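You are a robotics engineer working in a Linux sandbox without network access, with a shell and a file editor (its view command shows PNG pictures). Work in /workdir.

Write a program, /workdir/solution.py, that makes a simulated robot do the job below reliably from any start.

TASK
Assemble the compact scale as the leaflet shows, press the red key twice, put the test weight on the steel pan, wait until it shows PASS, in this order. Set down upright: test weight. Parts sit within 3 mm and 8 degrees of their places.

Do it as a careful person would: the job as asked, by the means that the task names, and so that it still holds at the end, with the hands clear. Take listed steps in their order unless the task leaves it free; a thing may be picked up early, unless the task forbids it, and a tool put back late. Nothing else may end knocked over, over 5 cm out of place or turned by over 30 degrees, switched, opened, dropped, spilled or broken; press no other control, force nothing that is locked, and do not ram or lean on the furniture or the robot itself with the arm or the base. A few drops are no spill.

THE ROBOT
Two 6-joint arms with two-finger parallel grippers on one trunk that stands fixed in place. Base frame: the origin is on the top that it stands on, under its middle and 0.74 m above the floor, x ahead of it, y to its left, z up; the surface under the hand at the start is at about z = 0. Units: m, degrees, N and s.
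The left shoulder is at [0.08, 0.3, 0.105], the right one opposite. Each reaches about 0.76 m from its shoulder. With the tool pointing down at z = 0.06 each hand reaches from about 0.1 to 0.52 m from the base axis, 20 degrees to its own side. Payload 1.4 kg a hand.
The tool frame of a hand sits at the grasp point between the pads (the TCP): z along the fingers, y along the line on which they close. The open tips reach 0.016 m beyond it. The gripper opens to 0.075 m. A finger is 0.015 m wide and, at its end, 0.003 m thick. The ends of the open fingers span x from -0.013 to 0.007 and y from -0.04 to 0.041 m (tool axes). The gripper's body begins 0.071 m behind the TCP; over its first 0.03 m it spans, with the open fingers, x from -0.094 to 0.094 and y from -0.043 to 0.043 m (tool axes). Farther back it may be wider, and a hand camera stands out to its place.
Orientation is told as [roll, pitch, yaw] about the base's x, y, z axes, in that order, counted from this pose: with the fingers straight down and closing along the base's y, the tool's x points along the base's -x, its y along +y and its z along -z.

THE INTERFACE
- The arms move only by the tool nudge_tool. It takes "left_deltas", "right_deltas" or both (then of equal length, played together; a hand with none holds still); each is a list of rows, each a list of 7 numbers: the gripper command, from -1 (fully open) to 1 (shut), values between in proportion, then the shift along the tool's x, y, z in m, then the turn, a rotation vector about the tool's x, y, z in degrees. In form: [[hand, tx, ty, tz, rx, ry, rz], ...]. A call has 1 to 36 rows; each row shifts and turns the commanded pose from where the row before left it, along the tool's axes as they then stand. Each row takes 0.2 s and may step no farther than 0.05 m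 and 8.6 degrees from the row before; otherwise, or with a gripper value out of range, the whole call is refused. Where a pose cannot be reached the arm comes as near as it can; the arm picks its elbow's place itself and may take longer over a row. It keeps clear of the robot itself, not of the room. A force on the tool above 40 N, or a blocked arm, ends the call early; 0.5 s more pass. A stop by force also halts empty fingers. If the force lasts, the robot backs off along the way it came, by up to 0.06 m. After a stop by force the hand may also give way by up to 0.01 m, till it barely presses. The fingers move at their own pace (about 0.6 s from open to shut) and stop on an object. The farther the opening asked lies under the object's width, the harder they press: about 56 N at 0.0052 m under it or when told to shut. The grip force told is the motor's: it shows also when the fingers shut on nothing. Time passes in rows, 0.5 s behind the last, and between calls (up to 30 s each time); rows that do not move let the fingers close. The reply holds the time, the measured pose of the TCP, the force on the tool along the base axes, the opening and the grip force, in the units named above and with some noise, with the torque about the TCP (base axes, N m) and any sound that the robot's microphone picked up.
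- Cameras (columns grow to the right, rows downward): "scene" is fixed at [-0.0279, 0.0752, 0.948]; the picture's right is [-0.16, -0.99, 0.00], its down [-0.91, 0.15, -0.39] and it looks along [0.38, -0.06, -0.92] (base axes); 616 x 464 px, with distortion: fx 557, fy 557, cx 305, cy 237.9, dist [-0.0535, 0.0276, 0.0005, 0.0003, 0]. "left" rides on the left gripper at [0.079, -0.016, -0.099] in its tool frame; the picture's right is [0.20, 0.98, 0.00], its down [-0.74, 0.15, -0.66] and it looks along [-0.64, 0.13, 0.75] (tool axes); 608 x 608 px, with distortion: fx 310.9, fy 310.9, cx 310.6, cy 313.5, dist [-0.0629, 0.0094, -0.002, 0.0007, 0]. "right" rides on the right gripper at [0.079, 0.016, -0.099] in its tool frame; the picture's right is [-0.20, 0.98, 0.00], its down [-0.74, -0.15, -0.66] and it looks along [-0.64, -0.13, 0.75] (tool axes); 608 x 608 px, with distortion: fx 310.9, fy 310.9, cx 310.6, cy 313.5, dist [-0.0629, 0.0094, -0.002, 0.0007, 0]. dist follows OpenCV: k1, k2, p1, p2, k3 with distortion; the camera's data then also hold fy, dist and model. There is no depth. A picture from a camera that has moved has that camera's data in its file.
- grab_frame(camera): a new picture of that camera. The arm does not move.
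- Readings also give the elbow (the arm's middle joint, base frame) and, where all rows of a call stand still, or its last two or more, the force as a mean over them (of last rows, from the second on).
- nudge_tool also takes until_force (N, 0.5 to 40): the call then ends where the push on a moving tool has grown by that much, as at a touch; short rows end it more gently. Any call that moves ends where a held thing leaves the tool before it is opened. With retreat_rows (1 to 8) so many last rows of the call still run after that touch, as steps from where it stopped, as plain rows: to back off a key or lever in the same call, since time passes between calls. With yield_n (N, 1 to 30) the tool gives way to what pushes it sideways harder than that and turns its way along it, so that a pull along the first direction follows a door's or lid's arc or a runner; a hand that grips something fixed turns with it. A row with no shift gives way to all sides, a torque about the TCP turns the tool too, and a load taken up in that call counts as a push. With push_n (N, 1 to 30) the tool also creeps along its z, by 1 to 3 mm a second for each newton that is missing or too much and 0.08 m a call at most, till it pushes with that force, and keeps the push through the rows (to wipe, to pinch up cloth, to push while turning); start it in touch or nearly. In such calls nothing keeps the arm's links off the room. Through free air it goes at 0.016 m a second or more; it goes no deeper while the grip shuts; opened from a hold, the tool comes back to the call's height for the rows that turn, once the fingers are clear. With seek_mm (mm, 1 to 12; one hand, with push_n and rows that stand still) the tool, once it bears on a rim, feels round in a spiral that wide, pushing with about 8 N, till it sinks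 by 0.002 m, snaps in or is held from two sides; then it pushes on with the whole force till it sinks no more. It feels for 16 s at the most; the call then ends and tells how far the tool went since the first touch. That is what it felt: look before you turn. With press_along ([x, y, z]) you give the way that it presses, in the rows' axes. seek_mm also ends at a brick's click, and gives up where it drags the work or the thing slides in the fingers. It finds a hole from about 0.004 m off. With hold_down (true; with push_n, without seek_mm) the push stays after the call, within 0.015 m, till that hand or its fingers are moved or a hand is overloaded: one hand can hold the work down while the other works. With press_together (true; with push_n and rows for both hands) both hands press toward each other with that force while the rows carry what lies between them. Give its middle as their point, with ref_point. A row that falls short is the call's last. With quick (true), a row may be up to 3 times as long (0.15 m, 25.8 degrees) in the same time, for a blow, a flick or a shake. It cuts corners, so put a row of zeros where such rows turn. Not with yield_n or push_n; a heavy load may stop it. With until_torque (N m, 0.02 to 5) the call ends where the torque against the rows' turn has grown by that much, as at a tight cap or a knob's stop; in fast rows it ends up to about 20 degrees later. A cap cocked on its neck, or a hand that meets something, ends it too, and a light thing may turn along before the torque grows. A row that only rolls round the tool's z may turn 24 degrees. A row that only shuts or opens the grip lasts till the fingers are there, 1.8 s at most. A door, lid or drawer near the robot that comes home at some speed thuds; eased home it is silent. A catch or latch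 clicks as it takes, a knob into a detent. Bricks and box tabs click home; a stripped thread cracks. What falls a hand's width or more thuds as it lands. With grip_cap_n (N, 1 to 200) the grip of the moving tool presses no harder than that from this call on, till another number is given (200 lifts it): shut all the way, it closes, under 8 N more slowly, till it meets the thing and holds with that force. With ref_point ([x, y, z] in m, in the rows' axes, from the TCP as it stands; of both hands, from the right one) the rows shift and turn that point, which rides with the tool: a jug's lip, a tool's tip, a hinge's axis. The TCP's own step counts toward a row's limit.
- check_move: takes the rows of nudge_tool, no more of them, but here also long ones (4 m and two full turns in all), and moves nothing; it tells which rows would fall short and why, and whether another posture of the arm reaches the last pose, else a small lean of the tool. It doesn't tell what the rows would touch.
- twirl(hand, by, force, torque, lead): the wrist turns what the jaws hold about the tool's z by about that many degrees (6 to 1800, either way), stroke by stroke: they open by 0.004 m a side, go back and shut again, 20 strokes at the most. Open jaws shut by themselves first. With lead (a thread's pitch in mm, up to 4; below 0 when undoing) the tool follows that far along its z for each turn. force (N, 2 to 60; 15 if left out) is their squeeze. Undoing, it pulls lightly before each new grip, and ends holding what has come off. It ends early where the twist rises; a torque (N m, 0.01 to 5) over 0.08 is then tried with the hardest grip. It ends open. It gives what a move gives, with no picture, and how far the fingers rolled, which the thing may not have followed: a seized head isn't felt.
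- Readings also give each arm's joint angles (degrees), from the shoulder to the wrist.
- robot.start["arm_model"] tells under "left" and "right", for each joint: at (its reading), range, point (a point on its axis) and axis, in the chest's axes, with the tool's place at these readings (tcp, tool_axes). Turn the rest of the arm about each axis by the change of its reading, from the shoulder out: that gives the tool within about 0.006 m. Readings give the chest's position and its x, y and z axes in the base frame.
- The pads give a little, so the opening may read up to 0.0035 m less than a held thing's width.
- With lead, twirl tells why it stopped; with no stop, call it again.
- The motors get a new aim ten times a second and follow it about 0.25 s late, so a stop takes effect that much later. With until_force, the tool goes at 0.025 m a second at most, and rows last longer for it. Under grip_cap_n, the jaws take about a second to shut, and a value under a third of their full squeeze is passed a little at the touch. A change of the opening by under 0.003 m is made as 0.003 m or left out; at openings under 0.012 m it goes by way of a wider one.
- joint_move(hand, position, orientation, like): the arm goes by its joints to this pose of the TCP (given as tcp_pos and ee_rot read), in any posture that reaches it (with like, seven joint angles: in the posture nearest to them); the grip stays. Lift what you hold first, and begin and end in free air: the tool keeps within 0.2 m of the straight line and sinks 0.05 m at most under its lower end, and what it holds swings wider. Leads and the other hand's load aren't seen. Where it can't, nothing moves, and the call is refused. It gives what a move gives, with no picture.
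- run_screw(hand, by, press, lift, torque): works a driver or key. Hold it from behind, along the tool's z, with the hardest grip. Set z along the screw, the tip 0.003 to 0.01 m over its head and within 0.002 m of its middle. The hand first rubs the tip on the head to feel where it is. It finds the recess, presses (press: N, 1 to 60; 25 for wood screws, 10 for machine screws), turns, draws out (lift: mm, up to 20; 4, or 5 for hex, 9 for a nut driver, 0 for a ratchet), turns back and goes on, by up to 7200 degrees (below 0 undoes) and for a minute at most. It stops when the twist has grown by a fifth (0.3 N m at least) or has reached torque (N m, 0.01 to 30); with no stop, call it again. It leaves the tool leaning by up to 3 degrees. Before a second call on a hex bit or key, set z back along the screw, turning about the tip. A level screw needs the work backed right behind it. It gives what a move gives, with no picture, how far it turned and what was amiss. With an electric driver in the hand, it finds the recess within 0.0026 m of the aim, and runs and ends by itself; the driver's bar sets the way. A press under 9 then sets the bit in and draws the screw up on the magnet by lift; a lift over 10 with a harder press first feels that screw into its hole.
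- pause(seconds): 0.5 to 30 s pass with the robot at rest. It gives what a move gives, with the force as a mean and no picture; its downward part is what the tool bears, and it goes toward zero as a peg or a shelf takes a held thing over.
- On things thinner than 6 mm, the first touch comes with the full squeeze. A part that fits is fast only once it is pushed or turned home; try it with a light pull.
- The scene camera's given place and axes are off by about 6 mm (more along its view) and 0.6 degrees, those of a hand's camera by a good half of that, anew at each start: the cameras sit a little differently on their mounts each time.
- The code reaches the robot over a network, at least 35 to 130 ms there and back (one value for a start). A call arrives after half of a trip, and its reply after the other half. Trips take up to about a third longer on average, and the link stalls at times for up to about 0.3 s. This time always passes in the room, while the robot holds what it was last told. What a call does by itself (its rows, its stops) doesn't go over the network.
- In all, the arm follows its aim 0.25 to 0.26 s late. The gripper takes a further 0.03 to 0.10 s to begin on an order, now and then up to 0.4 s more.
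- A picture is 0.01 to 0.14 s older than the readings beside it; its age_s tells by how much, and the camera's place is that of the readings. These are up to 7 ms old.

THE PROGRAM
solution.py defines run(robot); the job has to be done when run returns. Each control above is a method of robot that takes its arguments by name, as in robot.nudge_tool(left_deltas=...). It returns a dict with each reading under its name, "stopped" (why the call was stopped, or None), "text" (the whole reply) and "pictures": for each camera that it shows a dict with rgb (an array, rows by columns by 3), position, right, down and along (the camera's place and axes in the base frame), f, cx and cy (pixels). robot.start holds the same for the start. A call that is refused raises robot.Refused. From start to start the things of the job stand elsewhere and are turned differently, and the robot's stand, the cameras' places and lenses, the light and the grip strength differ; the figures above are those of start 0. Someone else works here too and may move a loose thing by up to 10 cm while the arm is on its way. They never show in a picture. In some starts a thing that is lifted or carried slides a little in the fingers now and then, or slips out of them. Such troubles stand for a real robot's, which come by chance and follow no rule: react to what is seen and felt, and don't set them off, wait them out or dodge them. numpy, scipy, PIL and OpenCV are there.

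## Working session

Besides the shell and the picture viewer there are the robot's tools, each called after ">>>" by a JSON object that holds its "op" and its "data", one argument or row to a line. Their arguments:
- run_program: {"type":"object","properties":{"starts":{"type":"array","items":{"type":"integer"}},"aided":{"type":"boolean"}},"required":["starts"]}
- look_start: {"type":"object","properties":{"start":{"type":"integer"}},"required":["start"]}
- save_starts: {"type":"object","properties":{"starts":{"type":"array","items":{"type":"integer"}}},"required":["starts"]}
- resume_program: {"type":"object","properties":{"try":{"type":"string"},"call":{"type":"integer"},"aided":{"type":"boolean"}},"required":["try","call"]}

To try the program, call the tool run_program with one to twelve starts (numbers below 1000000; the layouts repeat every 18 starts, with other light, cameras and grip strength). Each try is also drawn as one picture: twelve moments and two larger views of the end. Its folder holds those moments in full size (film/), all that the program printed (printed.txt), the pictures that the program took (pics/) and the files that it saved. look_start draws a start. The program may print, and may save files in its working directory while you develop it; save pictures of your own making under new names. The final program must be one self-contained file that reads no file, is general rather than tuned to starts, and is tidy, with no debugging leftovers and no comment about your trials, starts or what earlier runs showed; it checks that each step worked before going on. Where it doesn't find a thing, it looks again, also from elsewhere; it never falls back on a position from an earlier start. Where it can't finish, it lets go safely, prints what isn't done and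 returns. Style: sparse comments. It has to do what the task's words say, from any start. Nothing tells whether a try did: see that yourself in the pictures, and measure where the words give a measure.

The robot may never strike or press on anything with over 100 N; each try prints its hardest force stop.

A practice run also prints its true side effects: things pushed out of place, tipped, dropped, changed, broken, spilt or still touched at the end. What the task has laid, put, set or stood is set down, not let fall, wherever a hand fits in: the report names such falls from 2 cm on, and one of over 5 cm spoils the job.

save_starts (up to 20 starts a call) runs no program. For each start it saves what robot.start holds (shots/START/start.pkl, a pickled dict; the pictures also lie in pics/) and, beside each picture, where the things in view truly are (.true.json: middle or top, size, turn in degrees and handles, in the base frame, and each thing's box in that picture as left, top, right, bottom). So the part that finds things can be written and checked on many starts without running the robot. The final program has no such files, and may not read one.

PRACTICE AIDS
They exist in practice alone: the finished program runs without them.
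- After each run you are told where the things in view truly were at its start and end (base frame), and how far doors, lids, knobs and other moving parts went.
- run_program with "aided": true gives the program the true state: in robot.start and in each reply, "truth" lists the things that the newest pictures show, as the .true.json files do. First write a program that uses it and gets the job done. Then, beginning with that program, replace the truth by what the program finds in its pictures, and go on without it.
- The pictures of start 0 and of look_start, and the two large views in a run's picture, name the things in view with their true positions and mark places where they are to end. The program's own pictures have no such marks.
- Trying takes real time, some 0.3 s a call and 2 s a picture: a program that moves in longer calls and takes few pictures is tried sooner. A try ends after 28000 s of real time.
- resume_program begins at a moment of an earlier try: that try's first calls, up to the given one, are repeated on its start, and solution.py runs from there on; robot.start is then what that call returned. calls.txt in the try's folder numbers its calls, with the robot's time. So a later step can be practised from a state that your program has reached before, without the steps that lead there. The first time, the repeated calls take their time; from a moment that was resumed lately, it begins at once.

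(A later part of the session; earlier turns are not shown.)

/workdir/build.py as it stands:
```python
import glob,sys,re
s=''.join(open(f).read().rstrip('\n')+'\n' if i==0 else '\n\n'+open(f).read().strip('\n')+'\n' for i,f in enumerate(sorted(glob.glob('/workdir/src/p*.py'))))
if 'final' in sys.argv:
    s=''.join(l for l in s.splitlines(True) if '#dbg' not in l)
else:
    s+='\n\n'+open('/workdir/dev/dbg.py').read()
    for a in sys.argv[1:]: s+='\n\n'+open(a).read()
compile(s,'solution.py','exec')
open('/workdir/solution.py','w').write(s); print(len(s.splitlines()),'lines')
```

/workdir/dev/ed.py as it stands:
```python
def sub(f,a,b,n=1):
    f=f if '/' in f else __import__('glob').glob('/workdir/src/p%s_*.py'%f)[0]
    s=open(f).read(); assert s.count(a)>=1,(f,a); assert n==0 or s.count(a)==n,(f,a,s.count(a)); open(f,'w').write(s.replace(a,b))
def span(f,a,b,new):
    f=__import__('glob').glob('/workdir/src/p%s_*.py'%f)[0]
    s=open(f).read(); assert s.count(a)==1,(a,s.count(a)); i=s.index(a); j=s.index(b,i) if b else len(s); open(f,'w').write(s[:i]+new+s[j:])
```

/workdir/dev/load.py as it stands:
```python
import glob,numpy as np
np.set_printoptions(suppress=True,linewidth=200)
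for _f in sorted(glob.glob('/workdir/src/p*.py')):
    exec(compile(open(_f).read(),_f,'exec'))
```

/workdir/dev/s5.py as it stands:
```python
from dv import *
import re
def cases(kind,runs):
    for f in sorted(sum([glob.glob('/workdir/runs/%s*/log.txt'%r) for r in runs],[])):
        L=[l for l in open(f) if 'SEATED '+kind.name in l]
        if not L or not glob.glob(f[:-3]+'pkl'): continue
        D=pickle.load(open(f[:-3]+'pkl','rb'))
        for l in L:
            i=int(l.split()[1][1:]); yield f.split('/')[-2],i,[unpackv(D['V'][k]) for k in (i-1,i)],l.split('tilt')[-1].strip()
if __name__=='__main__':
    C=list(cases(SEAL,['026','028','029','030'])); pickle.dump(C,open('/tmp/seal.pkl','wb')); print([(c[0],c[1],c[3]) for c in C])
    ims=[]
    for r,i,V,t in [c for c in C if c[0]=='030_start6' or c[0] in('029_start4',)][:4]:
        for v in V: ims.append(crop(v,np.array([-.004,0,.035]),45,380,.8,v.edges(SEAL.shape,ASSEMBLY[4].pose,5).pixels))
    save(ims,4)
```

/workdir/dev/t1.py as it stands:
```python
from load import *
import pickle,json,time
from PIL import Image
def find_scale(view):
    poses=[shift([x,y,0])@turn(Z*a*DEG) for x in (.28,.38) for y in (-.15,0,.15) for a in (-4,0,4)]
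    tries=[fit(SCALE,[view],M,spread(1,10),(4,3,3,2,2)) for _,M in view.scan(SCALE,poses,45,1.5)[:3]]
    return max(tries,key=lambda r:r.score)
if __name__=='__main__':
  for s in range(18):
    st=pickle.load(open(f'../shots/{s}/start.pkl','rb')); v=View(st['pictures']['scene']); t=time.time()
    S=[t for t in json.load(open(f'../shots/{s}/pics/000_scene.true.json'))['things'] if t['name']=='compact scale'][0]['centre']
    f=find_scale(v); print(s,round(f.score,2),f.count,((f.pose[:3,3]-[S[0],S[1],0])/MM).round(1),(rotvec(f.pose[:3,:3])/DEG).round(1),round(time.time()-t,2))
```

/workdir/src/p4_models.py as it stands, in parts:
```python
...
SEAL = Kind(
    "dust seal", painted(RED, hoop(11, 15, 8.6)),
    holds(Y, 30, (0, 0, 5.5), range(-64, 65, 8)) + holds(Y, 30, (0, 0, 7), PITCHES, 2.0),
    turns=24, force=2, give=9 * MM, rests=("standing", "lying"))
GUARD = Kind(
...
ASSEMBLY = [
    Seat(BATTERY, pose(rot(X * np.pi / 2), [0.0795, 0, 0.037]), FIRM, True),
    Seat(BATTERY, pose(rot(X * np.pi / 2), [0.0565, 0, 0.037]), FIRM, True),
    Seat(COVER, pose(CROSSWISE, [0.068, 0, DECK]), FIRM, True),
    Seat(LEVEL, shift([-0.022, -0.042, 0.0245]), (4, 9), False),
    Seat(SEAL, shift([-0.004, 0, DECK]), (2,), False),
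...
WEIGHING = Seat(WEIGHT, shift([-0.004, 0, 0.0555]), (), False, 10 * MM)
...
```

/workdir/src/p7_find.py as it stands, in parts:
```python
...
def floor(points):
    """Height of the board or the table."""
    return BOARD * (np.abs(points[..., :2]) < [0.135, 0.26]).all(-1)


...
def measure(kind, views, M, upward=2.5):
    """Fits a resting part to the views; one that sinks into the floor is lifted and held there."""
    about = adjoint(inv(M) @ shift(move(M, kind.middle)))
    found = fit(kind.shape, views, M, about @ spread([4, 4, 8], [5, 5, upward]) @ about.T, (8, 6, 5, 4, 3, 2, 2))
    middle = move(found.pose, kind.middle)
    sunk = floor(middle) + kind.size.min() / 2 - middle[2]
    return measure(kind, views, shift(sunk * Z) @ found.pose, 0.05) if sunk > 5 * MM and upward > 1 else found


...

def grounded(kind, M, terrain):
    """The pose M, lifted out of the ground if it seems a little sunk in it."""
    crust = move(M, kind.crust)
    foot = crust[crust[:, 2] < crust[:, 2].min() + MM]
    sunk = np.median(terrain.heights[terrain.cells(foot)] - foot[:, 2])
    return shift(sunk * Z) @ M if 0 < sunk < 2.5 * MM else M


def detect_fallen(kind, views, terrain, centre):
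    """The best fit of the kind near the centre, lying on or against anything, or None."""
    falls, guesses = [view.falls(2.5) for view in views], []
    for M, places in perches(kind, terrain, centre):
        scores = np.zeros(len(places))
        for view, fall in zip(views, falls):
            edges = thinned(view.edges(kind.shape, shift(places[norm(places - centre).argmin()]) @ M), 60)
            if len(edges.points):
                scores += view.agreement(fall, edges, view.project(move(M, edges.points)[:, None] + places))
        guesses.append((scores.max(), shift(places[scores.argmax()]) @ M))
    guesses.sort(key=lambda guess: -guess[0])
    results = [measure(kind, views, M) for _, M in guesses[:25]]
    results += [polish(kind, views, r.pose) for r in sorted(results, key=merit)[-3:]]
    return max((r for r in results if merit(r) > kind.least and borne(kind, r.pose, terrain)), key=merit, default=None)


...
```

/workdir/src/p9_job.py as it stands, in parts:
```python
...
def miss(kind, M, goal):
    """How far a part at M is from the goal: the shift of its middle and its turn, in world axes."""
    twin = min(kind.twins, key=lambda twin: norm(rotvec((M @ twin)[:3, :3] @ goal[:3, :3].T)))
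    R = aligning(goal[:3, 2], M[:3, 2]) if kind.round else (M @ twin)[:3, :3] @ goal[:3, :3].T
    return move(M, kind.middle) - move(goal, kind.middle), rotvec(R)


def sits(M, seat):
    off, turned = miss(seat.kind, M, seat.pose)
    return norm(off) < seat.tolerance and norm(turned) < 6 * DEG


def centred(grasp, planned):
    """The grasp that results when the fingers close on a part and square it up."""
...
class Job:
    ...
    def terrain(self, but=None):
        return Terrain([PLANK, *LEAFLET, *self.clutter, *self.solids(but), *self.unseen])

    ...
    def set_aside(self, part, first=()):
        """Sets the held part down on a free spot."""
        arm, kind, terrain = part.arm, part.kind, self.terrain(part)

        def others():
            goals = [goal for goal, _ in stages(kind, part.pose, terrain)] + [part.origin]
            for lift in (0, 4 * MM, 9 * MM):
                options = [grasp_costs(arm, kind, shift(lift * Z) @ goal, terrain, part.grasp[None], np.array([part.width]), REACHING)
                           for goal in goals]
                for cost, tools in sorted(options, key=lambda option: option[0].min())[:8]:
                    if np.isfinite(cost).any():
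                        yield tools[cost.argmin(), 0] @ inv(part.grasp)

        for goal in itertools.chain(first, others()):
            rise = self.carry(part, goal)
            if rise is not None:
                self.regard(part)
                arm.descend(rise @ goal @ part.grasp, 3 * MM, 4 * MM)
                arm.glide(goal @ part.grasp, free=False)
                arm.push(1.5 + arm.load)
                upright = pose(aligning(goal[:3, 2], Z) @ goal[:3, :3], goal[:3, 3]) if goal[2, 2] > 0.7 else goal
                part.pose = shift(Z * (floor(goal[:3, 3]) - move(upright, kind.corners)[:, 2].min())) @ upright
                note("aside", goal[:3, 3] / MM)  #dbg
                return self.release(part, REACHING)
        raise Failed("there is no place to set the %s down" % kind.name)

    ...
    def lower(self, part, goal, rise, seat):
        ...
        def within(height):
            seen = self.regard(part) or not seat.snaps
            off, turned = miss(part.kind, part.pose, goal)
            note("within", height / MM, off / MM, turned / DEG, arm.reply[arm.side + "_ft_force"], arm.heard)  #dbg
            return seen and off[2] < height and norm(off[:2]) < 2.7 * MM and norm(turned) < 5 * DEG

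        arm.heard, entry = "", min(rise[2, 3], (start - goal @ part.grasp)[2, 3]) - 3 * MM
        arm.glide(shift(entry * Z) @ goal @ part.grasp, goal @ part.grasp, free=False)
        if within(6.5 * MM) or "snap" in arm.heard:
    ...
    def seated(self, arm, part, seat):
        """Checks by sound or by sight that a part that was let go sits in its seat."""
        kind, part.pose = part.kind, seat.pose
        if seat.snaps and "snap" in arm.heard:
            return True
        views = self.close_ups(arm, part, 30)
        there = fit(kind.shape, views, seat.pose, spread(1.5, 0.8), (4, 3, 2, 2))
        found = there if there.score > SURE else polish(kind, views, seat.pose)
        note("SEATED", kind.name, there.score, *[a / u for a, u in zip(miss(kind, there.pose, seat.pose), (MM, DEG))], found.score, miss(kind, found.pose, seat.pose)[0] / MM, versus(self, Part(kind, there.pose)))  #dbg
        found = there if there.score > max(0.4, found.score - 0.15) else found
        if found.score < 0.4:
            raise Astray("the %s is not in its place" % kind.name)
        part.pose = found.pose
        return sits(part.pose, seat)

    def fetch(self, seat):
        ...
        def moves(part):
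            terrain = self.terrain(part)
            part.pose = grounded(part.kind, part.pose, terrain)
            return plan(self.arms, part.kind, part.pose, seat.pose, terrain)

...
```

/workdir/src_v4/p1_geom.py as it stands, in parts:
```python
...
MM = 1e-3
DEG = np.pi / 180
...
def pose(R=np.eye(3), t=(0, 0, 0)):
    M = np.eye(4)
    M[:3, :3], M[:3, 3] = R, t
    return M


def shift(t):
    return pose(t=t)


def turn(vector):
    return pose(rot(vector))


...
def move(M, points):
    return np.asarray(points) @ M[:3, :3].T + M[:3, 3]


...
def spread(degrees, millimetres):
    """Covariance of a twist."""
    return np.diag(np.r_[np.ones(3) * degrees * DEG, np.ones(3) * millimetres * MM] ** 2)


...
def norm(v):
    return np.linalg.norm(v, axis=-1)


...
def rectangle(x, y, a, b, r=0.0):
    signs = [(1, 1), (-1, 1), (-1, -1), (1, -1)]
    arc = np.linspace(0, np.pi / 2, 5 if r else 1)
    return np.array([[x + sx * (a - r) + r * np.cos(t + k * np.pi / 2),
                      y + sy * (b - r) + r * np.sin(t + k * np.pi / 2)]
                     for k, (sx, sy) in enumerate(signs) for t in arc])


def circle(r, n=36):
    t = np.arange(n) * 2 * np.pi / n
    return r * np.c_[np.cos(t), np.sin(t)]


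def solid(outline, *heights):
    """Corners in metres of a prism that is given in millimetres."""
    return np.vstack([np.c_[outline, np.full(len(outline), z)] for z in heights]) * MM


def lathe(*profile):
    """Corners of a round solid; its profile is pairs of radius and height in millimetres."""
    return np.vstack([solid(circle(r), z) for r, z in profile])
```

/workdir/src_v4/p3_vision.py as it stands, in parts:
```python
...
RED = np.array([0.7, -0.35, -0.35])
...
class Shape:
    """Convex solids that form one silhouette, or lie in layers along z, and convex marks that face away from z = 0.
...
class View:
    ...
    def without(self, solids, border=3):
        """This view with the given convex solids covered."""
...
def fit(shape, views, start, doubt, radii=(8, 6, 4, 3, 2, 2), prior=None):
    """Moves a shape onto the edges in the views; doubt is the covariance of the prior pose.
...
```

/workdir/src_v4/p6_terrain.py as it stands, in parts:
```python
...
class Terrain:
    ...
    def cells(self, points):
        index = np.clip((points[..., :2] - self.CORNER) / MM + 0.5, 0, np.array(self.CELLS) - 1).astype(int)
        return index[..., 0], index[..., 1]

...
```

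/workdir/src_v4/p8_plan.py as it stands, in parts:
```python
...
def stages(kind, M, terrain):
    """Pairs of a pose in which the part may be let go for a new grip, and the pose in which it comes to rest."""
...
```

View /workdir/v/a.png

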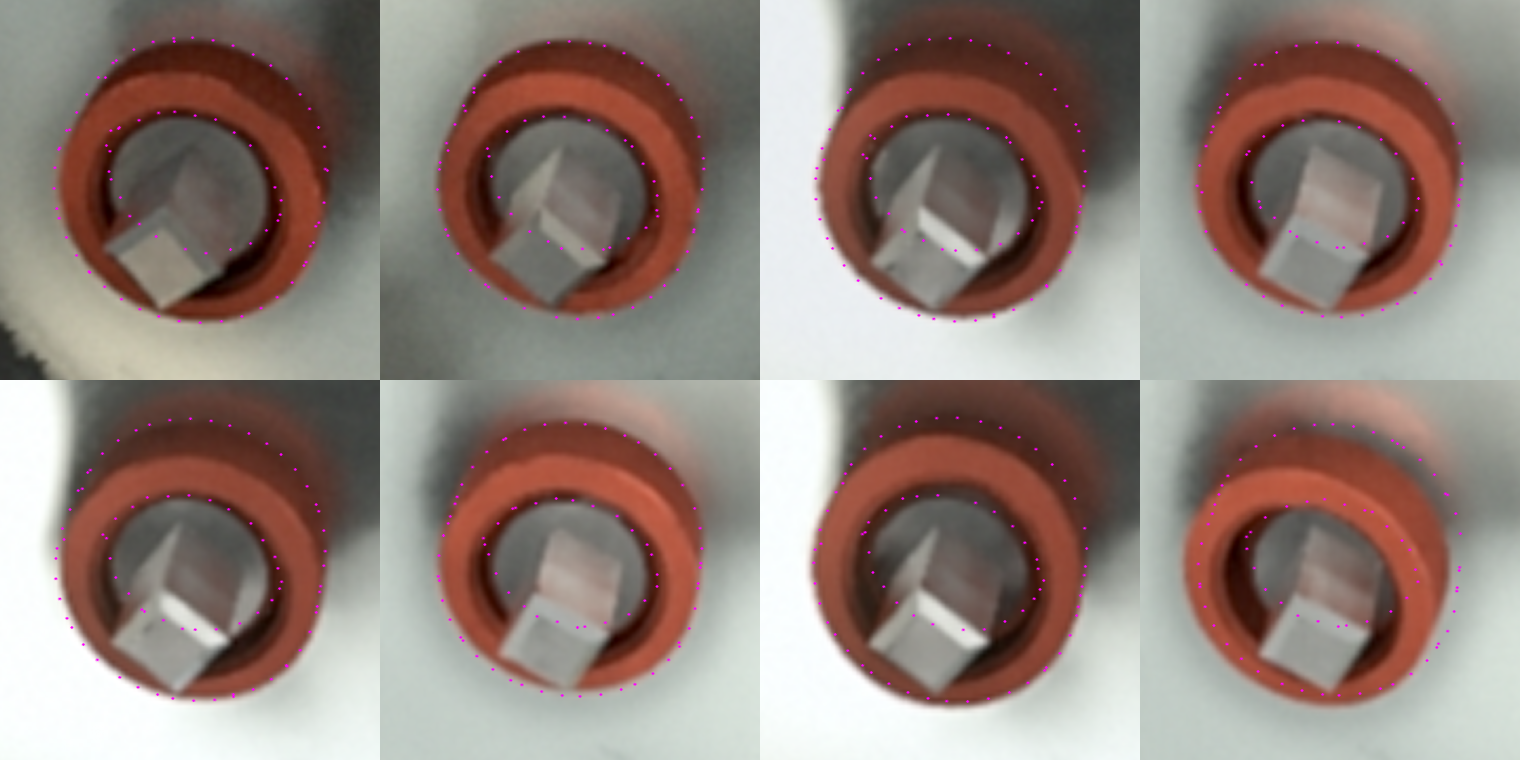

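```bash
cd /workdir/dev && grep -E "PLAN dust" -A16 ../runs/028_start16/log.txt | grep -E "within|push|SEATED|held" | cut -c1-150; grep -h "^c.* push 2 " ../runs/0{26,28,29,30}*/log.txt | cut -c1-90 | head -40; cat > s6.py <<'E'
from dv import *
C=pickle.load(open('/tmp/seal.pkl','rb')); seat=ASSEMBLY[4].pose
def sh(ro,ri,col,h=8.6):
    m=[(lathe((ro,h)),col)]*bool(ro)+[(lathe((ri,h)),-col)]*bool(ri)
    return Shape(SEAL.shape.solids,m)
R2=np.array([1.,-.2,-.2])
for name,shape,mask in [('old',SEAL.shape,0),('old',SEAL.shape,1),('both',sh(14.6,11.3,RED),0),('both',sh(14.6,11.3,RED),1),('both',sh(14.6,11.3,R2),1),('out',sh(14.6,0,R2),1)]:
  for prior in (spread(1.5,.8),spread(6,1.5)):
    out=[]
    for r,i,V,t in C:
        if mask: V=[v.without([solid(rectangle(-4, 0, 4.5, 4.5), 39, 50),solid(circle(9)+[-4,0],39)],1) for v in V]
        f=fit(shape,V,seat,prior,(6,4,3,2,2)); o,a=miss(SEAL,f.pose,seat); out.append((f.score,o[2]/MM,norm(a)/DEG,float(t)))
    out=np.array(out); g=out[out[:,3]==0]; b=out[out[:,3]>0]
    print(name,mask,'good score %.2f z %.1f..%.1f tilt mean %.1f max %.1f'%(g[:,0].mean(),g[:,1].min(),g[:,1].max(),g[:,2].mean(),g[:,2].max()),'bad',b[:,:3].round(2).tolist())
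E
python3 s6.py
```

```text
c333 v90 held True 1.00 0.65 60 [-0.1 0.4 -0.0 0.3 -0.1 -0.7] 27.30 err[0.1 1.3 -0.5] tilt 1
c339 v91 held True 0.97 0.56 49 [-0.1 0.6 0.0 0.3 0.0 -0.4] 27.30 err[0.6 0.2 -0.7] tilt 1
c344 v92 held True 0.98 0.62 54 [-0.2 0.3 -0.0 0.3 0.0 -0.4] 27.30 err[0.6 -0.5 -0.7] tilt 1
c346 v93 held True 0.97 0.69 66 [0.0 1.7 0.0 0.1 0.1 -0.3] 28.90 err[0.8 -0.4 -0.6] tilt 2
c346 v93 within 6.50 [-1.2 -0.4 3.1] [-0.1 -1.4 -0.0] [0.9 0.0 1.9] 
c284 v79 push 2 [-1.4 0.1 -1.5] [-0.2 0.5 0.0] [-1.0 1.9 1.0] 
c465 v125 push 2 [0.6 -2.1 -0.1] [-0.7 0.1 0.0] [-1.3 -1.2 0.5] 
c226 v59 push 2 [0.3 1.2 1.7] [0.9 -0.7 0.0] [0.1 0.2 0.9] 
c405 v103 push 2 [0.1 -0.3 -2.6] [-0.5 0.3 -0.0] [-1.4 -0.9 -0.3] 
c302 v79 push 2 [0.2 0.2 2.7] [0.2 -0.1 0.0] [1.4 0.5 3.2] 
c485 v124 push 2 [-0.6 -0.8 -0.6] [0.1 0.2 0.0] [0.8 1.3 1.6] 
c424 v115 push 2 [1.1 0.7 3.5] [0.9 0.3 -0.0] [0.2 0.3 2.4] 
c602 v161 push 2 [0.3 -2.9 -1.4] [-0.5 0.3 0.0] [-1.0 0.0 1.9] 
c233 v62 push 2 [-0.1 0.5 1.1] [0.2 -0.6 -0.0] [0.2 -0.2 0.4] 
c387 v105 push 2 [0.1 0.3 2.9] [-2.2 1.0 0.0] [-1.5 -0.2 2.1] 
c347 v93 push 2 [-1.1 -0.7 3.0] [-0.1 -1.4 -0.0] [1.8 -0.9 2.6] 
c398 v107 push 2 [0.3 1.3 -1.4] [1.0 -0.9 -0.0] [-1.2 0.6 0.8] 
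c309 v81 push 2 [0.3 -1.0 2.8] [-0.6 0.1 0.0] [0.3 0.1 2.6] 
c212 v57 push 2 [-0.6 0.4 -1.1] [-1.4 0.5 -0.0] [1.0 -0.7 2.5] 
c336 v87 push 2 [0.6 0.3 -0.9] [0.6 0.5 -0.0] [-0.3 0.6 0.7] 
c244 v63 push 2 [0.2 0.0 2.0] [0.8 -0.5 -0.0] [-4.6 3.2 1.5] 
c259 v69 push 2 [-0.1 -0.0 3.5] [0.4 -0.4 0.0] [-0.5 0.3 1.7] 
c324 v84 push 2 [1.4 -1.5 3.2] [1.2 1.6 -0.0] [-0.1 2.3 2.9] 
c268 v72 push 2 [0.1 0.1 -0.1] [-0.0 -1.0 -0.0] [0.0 0.0 2.1] 
c246 v67 push 2 [0.4 -0.2 1.9] [0.1 -1.0 0.0] [2.0 -0.7 2.1] 
c97 v28 push 2 [-0.2 0.5 -1.4] [-0.3 0.3 0.0] [0.8 -1.2 2.2] 
c96 v27 push 2 [-0.4 0.6 1.2] [0.4 -0.6 0.0] [0.7 0.0 1.6] 
c356 v98 push 2 [-0.0 2.0 -0.3] [0.1 -0.7 -0.0] [0.1 -0.1 0.3] 
c91 v26 push 2 [0.9 -0.2 4.6] [-0.4 -0.5 0.0] [0.4 3.7 3.5] 
c104 v30 push 2 [-0.8 -1.1 -0.0] [0.1 0.0 -0.0] [-0.2 1.2 2.2] 
c178 v46 push 2 [-2.9 0.8 -1.3] [-0.2 -0.1 -0.0] [0.7 0.1 2.4] 
c256 v65 push 2 [1.5 -0.8 4.1] [-0.1 0.8 -0.0] [-1.2 -0.7 2.1] 
c267 v69 push 2 [0.1 -1.0 2.9] [0.2 0.2 -0.0] [-0.1 0.2 2.5] 
c379 v99 push 2 [-0.0 -0.2 2.5] [0.2 -0.9 0.0] [3.1 -2.5 3.0] 
old 0 good score 0.68 z -0.8..-0.3 tilt mean 0.9 max 1.6 bad [[0.61, 1.61, 6.17], [0.64, 1.17, 5.57]]
old 0 good score 0.69 z -1.0..-0.4 tilt mean 1.3 max 2.1 bad [[0.67, 1.77, 9.82], [0.66, 1.28, 7.9]]
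old 1 good score 0.76 z -0.8..-0.3 tilt mean 0.8 max 1.5 bad [[0.64, 1.59, 3.9], [0.71, 1.15, 4.64]]
old 1 good score 0.78 z -1.0..-0.4 tilt mean 1.1 max 2.2 bad [[0.76, 1.76, 10.21], [0.74, 1.35, 8.56]]
both 0 good score 0.70 z -0.3..0.2 tilt mean 1.2 max 1.8 bad [[0.63, 1.86, 7.19], [0.64, 1.6, 5.92]]
both 0 good score 0.70 z -0.4..0.2 tilt mean 1.7 max 2.4 bad [[0.64, 2.19, 10.5], [0.65, 1.92, 8.94]]
both 1 good score 0.75 z -0.3..0.2 tilt mean 1.1 max 1.8 bad [[0.65, 1.8, 6.41], [0.7, 1.57, 5.26]]
both 1 good score 0.75 z -0.5..0.1 tilt mean 1.5 max 2.2 bad [[0.69, 2.19, 9.85], [0.71, 1.87, 8.38]]
both 1 good score 0.75 z -0.5..-0.0 tilt mean 1.0 max 1.8 bad [[0.63, 1.76, 7.0], [0.55, 1.2, 5.74]]
both 1 good score 0.75 z -0.7..-0.0 tilt mean 1.3 max 2.3 bad [[0.65, 2.05, 9.67], [0.57, 1.34, 8.13]]
out 1 good score 0.76 z -0.7..-0.2 tilt mean 1.4 max 2.0 bad [[0.64, 1.63, 7.54], [0.6, 0.99, 6.37]]
out 1 good score 0.77 z -0.8..-0.2 tilt mean 1.8 max 2.4 bad [[0.7, 1.96, 10.84], [0.67, 1.22, 9.77]]
```

```bash
cd /workdir/dev && cat > s7.py <<'E'
from s5 import *
for kind,seat in [(s.kind,s) for s in ASSEMBLY[1:]+[WEIGHING]]:
    C=list(cases(kind,['025','026','028','029']))
    if not C or kind is SEAL: continue
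    for prior in (spread(1.5,.8),spread(4,1.2),spread(6,1.5)):
        out=[]
        for r,i,V,t in C:
            f=fit(kind.shape,V,seat.pose,prior,(5,4,3,2,2)); o,a=miss(kind,f.pose,seat.pose); out.append((f.score,norm(o)/MM,norm(a)/DEG,float(t or -1)))
        out=np.array(out); g=out[out[:,3]<=2]; b=out[out[:,3]>2]
        print(kind.name,len(g),'score',g[:,0].mean().round(2),g[:,0].min().round(2),'off',np.sort(g[:,1])[-3:].round(1),'tilt mean %.1f'%g[:,2].mean(),np.sort(g[:,2])[-3:].round(1),'bad',b.round(1).tolist())
E
python3 s7.py
```

```text
bubble level 19 score 0.72 0.66 off [0.8 0.8 0.8] tilt mean 0.5 [0.7 0.7 0.7] bad []
bubble level 19 score 0.73 0.66 off [1. 1. 1.] tilt mean 0.9 [1.5 1.5 1.6] bad []
bubble level 19 score 0.72 0.66 off [1.  1.  1.1] tilt mean 1.1 [1.8 1.8 2.1] bad []
pan guard 18 score 0.56 0.52 off [0.7 0.8 0.9] tilt mean 0.4 [0.6 0.7 0.7] bad []
pan guard 18 score 0.57 0.52 off [0.8 0.8 0.9] tilt mean 0.4 [0.6 0.7 0.8] bad []
pan guard 18 score 0.57 0.52 off [0.8 0.8 0.9] tilt mean 0.4 [0.6 0.7 0.8] bad []
steel pan 17 score 0.94 0.77 off [1.1 1.1 1.1] tilt mean 1.1 [1.  4.5 5.2] bad []
steel pan 17 score 0.94 0.77 off [1.2 1.2 1.3] tilt mean 1.1 [1.  4.8 5.5] bad []
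steel pan 17 score 0.94 0.77 off [1.2 1.2 1.3] tilt mean 1.1 [1.  4.8 5.6] bad []
test weight 17 score 0.71 0.66 off [2.1 2.3 2.6] tilt mean 0.6 [0.9 0.9 1. ] bad []
test weight 17 score 0.71 0.67 off [2.3 2.5 2.8] tilt mean 0.6 [0.9 0.9 0.9] bad []
test weight 17 score 0.71 0.65 off [2.3 2.5 2.9] tilt mean 0.6 [0.9 0.9 0.9] bad []
```

```bash
cd /workdir/dev && grep -H "SEATED steel" ../runs/02[5-9]*/log.txt | cut -c9-170; grep -H "SEATED pan guard" ../runs/029*/log.txt | cut -c9-170 | head -3
```

```text
025_start4/log.txt:c429 v113 SEATED steel pan 0.96 [-0.1 -0.0 -0.4] [0.7 0.1 0.6] 0.96 [-0.1 -0.0 -0.4] [0.7 0.1 0.6] err[-0.1 -0.0 0.1] tilt 0
025_start7/log.txt:c364 v93 SEATED steel pan 0.99 [0.0 0.2 -0.3] [0.4 0.2 -0.0] 0.99 [0.0 0.2 -0.3] [0.4 0.2 -0.0] err[0.0 0.2 0.2] tilt 0
025_start8/log.txt:c487 v131 SEATED steel pan 0.98 [0.3 -0.1 -0.0] [0.6 0.2 0.2] 0.98 [0.3 -0.1 -0.0] [0.6 0.2 0.2] err[-0.7 0.9 0.5] tilt 0
026_start11/log.txt:c411 v113 SEATED steel pan 0.95 [-0.1 -0.0 -0.2] [0.7 -0.2 0.2] 0.95 [-0.1 -0.0 -0.2] err[-0.1 -0.0 0.3] tilt 0
026_start13/log.txt:c345 v91 SEATED steel pan 0.95 [-0.3 0.1 -0.2] [-0.5 0.0 -0.0] 0.95 [-0.3 0.1 -0.2] err[-0.3 0.1 0.3] tilt 0
026_start14/log.txt:c422 v111 SEATED steel pan 0.94 [-0.3 -0.5 0.1] [0.4 -0.3 0.2] 0.94 [-0.3 -0.5 0.1] err[-0.3 -1.5 0.6] tilt 0
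026_start2/log.txt:c551 v150 SEATED steel pan 0.98 [-0.5 -0.3 -0.1] [0.5 -0.1 0.4] 0.98 [-0.5 -0.3 -0.1] err[-0.5 -0.3 0.4] tilt 0
028_start12/log.txt:c634 v173 SEATED steel pan 0.97 [-0.1 0.4 -0.3] [0.8 -0.0 0.3] 0.97 [-0.1 0.4 -0.3] err[-0.1 0.4 0.2] tilt 0
028_start16/log.txt:c759 v210 SEATED steel pan 0.96 [-0.2 -0.2 -0.1] [0.5 0.2 0.1] 0.96 [-0.2 -0.2 -0.1] err[-0.2 -0.2 0.4] tilt 0
028_start17/log.txt:c578 v157 SEATED steel pan 0.96 [0.4 -0.1 -0.8] [0.8 -0.5 0.1] 0.96 [0.4 -0.1 -0.8] err[0.4 -0.1 -0.3] tilt 0
029_start1/log.txt:c455 v119 SEATED steel pan 0.98 [0.2 0.2 -0.1] [0.6 0.2 0.2] 0.98 [0.2 0.2 -0.1] err[0.2 0.2 0.4] tilt 0
029_start10/log.txt:c345 v94 SEATED steel pan 0.94 [0.3 0.6 -0.8] [-0.1 0.2 0.2] 0.94 [0.3 0.6 -0.8] err[0.3 0.6 -0.3] tilt 0
029_start21/log.txt:c453 v118 SEATED steel pan 0.96 [-0.2 -0.4 -0.4] [-0.0 0.4 0.2] 0.96 [-0.2 -0.4 -0.4] err[-0.2 -0.4 0.1] tilt 0
029_start23/log.txt:c356 v93 SEATED steel pan 0.98 [0.1 -0.2 -0.2] [0.5 0.0 0.1] 0.98 [0.1 -0.2 -0.2] err[0.1 0.8 0.3] tilt 0
029_start4/log.txt:c399 v105 SEATED steel pan 0.95 [-0.0 -0.7 0.4] [0.1 0.4 0.5] 0.95 [-0.0 -0.7 0.4] err[-0.0 -0.7 0.9] tilt 0
029_start8/log.txt:c395 v105 SEATED steel pan 0.98 [-0.1 0.1 -0.2] [0.8 0.2 0.0] 0.98 [-0.1 0.1 -0.2] err[-0.1 0.1 0.3] tilt 0
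029_start9/log.txt:c366 v99 SEATED steel pan 0.91 [0.1 0.3 -1.0] [0.1 0.2 0.5] 0.91 [0.1 0.3 -1.0] err[0.1 0.3 -0.5] tilt 0
029_start1/log.txt:c363 v96 SEATED pan guard 0.59 [-0.1 0.3 -0.3] [0.0 0.2 0.2] 0.58 [-0.1 0.3 -0.3] err[-0.1 0.3 0.6] tilt 0
029_start10/log.txt:c261 v71 SEATED pan guard 0.53 [-0.4 -0.2 -0.3] [-0.1 -0.1 -0.0] 0.53 [-0.5 -0.2 -0.3] err[-0.4 -0.2 0.6] tilt 0
029_start21/log.txt:c385 v101 SEATED pan guard 0.56 [0.2 0.4 -0.2] [0.0 0.2 0.0] 0.56 [0.2 0.4 -0.2] err[0.2 1.4 0.7] tilt 0
```

```bash
cd /workdir/dev && sed -i 's/(5,4,3,2,2)/(4,4,3,2,2)/; s/ or kind is SEAL: continue/: continue/; s/(spread(1.5,.8),spread(4,1.2),spread(6,1.5))/(spread(5,1.2),)/; s/.025.,.026.,.028.,.029./"025","026","028","029","030"/' s7.py && python3 s7.py && sed -i 's/(4,4,3,2,2)/(4,3,2,2)/' s7.py && python3 s7.py
```

```text
bubble level 19 score 0.72 0.66 off [1. 1. 1.] tilt mean 1.0 [1.6 1.7 1.7] bad []
dust seal 23 score 0.69 0.61 off [0.8 0.8 1. ] tilt mean 1.3 [2.  2.  2.1] bad [[0.7, 2.4, 9.9, 10.0], [0.7, 1.7, 7.9, 10.0]]
pan guard 18 score 0.57 0.52 off [0.8 0.8 0.9] tilt mean 0.4 [0.6 0.7 0.8] bad []
steel pan 17 score 0.96 0.92 off [1.1 1.1 1.1] tilt mean 0.6 [0.9 0.9 1. ] bad []
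test weight 17 score 0.7 0.58 off [2.2 2.2 2.4] tilt mean 0.7 [0.9 1.  1.9] bad []
bubble level 19 score 0.72 0.66 off [1. 1. 1.] tilt mean 1.0 [1.6 1.7 1.8] bad []
dust seal 23 score 0.68 0.59 off [0.8 0.9 1. ] tilt mean 1.3 [1.9 2.  2.2] bad [[0.7, 2.4, 9.9, 10.0], [0.7, 1.7, 7.8, 10.0]]
pan guard 18 score 0.56 0.52 off [0.8 0.8 0.9] tilt mean 0.4 [0.6 0.7 0.8] bad []
steel pan 17 score 0.96 0.93 off [1.  1.1 1.2] tilt mean 0.7 [0.9 1.  1. ] bad []
test weight 17 score 0.69 0.42 off [2.  2.1 2.1] tilt mean 0.7 [0.9 0.9 1.3] bad []
```

```bash
cd /workdir && for k in level seal guard "steel pan" weight; do echo -n "$k: "; cat runs/0{25,26,28,29,30}*/log.txt | awk -v k="$k" '/ PLAN /{s=($0~k)} s&&/within 4.00/{gsub(/\]/,"",$7); printf "%s ", $7}' | tr ' ' '\n' | sort -n | tr '\n' ' '; echo; done
```

```text
level: -1.0 -0.9 -0.4 -0.3 0.2 0.2 0.4 0.5 0.5 0.6 0.7 0.8 0.8 0.8 1.0 
seal: -1.5 -1.1 -1.0 -0.8 -0.8 -0.7 -0.7 -0.3 0.0 0.1 1.8 2.2 2.2 2.3 2.4 2.5 2.5 2.7 2.8 3.2 3.2 3.3 3.9 4.2 4.4 
guard: -0.1 -0.1 0.0 0.2 0.2 0.2 0.3 0.3 0.3 0.3 0.3 0.5 0.6 0.6 0.6 
steel pan: -0.1 0.1 0.1 0.2 0.2 0.3 0.3 0.3 0.4 0.6 0.7 0.8 1.4 2.1 
weight: -1.6 -1.4 -1.3 -0.9 -0.8 -0.8 -0.6 -0.6 -0.5 -0.1 0.7 1.0 1.3 
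```

```bash
cd /workdir/dev && python3 - <<'E'
from ed import *
sub('4','force=2, give=9 * MM','force=1.5, give=9 * MM')
sub('9','fit(kind.shape, views, seat.pose, spread(1.5, 0.8), (4, 3, 2, 2))','fit(kind.shape, views, seat.pose, spread(5, 1.2), (4, 4, 3, 2, 2))')
sub('9','norm(turned) < 6 * DEG\n\n\ndef centred','norm(turned) < 5 * DEG\n\n\ndef centred')
span('7','def grounded(','def detect_fallen(','''def sinkage(kind, M, terrain):
    """How deep the foot of a part at the pose M lies in the terrain."""
    crust = move(M, kind.crust)
    foot = crust[crust[:, 2] < crust[:, 2].min() + MM]
    return np.median(terrain.heights[terrain.cells(foot)] - foot[:, 2])


''')
sub('9','''            part.pose = grounded(part.kind, part.pose, terrain)
''','''            sunk = sinkage(part.kind, part.pose, terrain)
            part.pose = shift(sunk * Z) @ part.pose if 0 < sunk < 2.5 * MM else part.pose
''')
sub('9','''            goals = [goal for goal, _ in stages(kind, part.pose, terrain)] + [part.origin]
            for lift in (0, 4 * MM, 9 * MM):
''','''            spots = [goal for goal, _ in stages(kind, part.pose, terrain)]
            for goals, lift in itertools.product((spots, [part.origin]), (0, 4 * MM, 9 * MM)):
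''')
sub('9','part.pose = shift(Z * (floor(goal[:3, 3]) - move(upright, kind.corners)[:, 2].min())) @ upright','part.pose = shift(sinkage(kind, upright, terrain) * Z) @ upright')
sub('7','''    middle = move(found.pose, kind.middle)
    sunk = floor(middle)''','''    middle = move(found.pose, kind.middle)
    if kind is SEAL and found.pose[2, 2] < 0:
        found = found._replace(pose=found.pose @ shift(2 * kind.middle) @ turn(X * np.pi))
    sunk = floor(middle)''')
E
grep -n "stages(" ../src/*.py; sed -n '/def measure/,/^def polish/p' ../src/p7_find.py
```

```text
../src/p8_plan.py:35:def stages(kind, M, terrain):
../src/p8_plan.py:69:    for leaning, resting in stages(kind, M, terrain):
../src/p9_job.py:322:            spots = [goal for goal, _ in stages(kind, part.pose, terrain)]
def measure(kind, views, M, upward=2.5):
    """Fits a resting part to the views; one that sinks into the floor is lifted and held there."""
    about = adjoint(inv(M) @ shift(move(M, kind.middle)))
    found = fit(kind.shape, views, M, about @ spread([4, 4, 8], [5, 5, upward]) @ about.T, (8, 6, 5, 4, 3, 2, 2))
    middle = move(found.pose, kind.middle)
    if kind is SEAL and found.pose[2, 2] < 0:
        found = found._replace(pose=found.pose @ shift(2 * kind.middle) @ turn(X * np.pi))
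    sunk = floor(middle) + kind.size.min() / 2 - middle[2]
    return measure(kind, views, shift(sunk * Z) @ found.pose, 0.05) if sunk > 5 * MM and upward > 1 else found


def polish(kind, views, M):
```

```bash
cd /workdir && python3 build.py
```

```text
1805 lines
```

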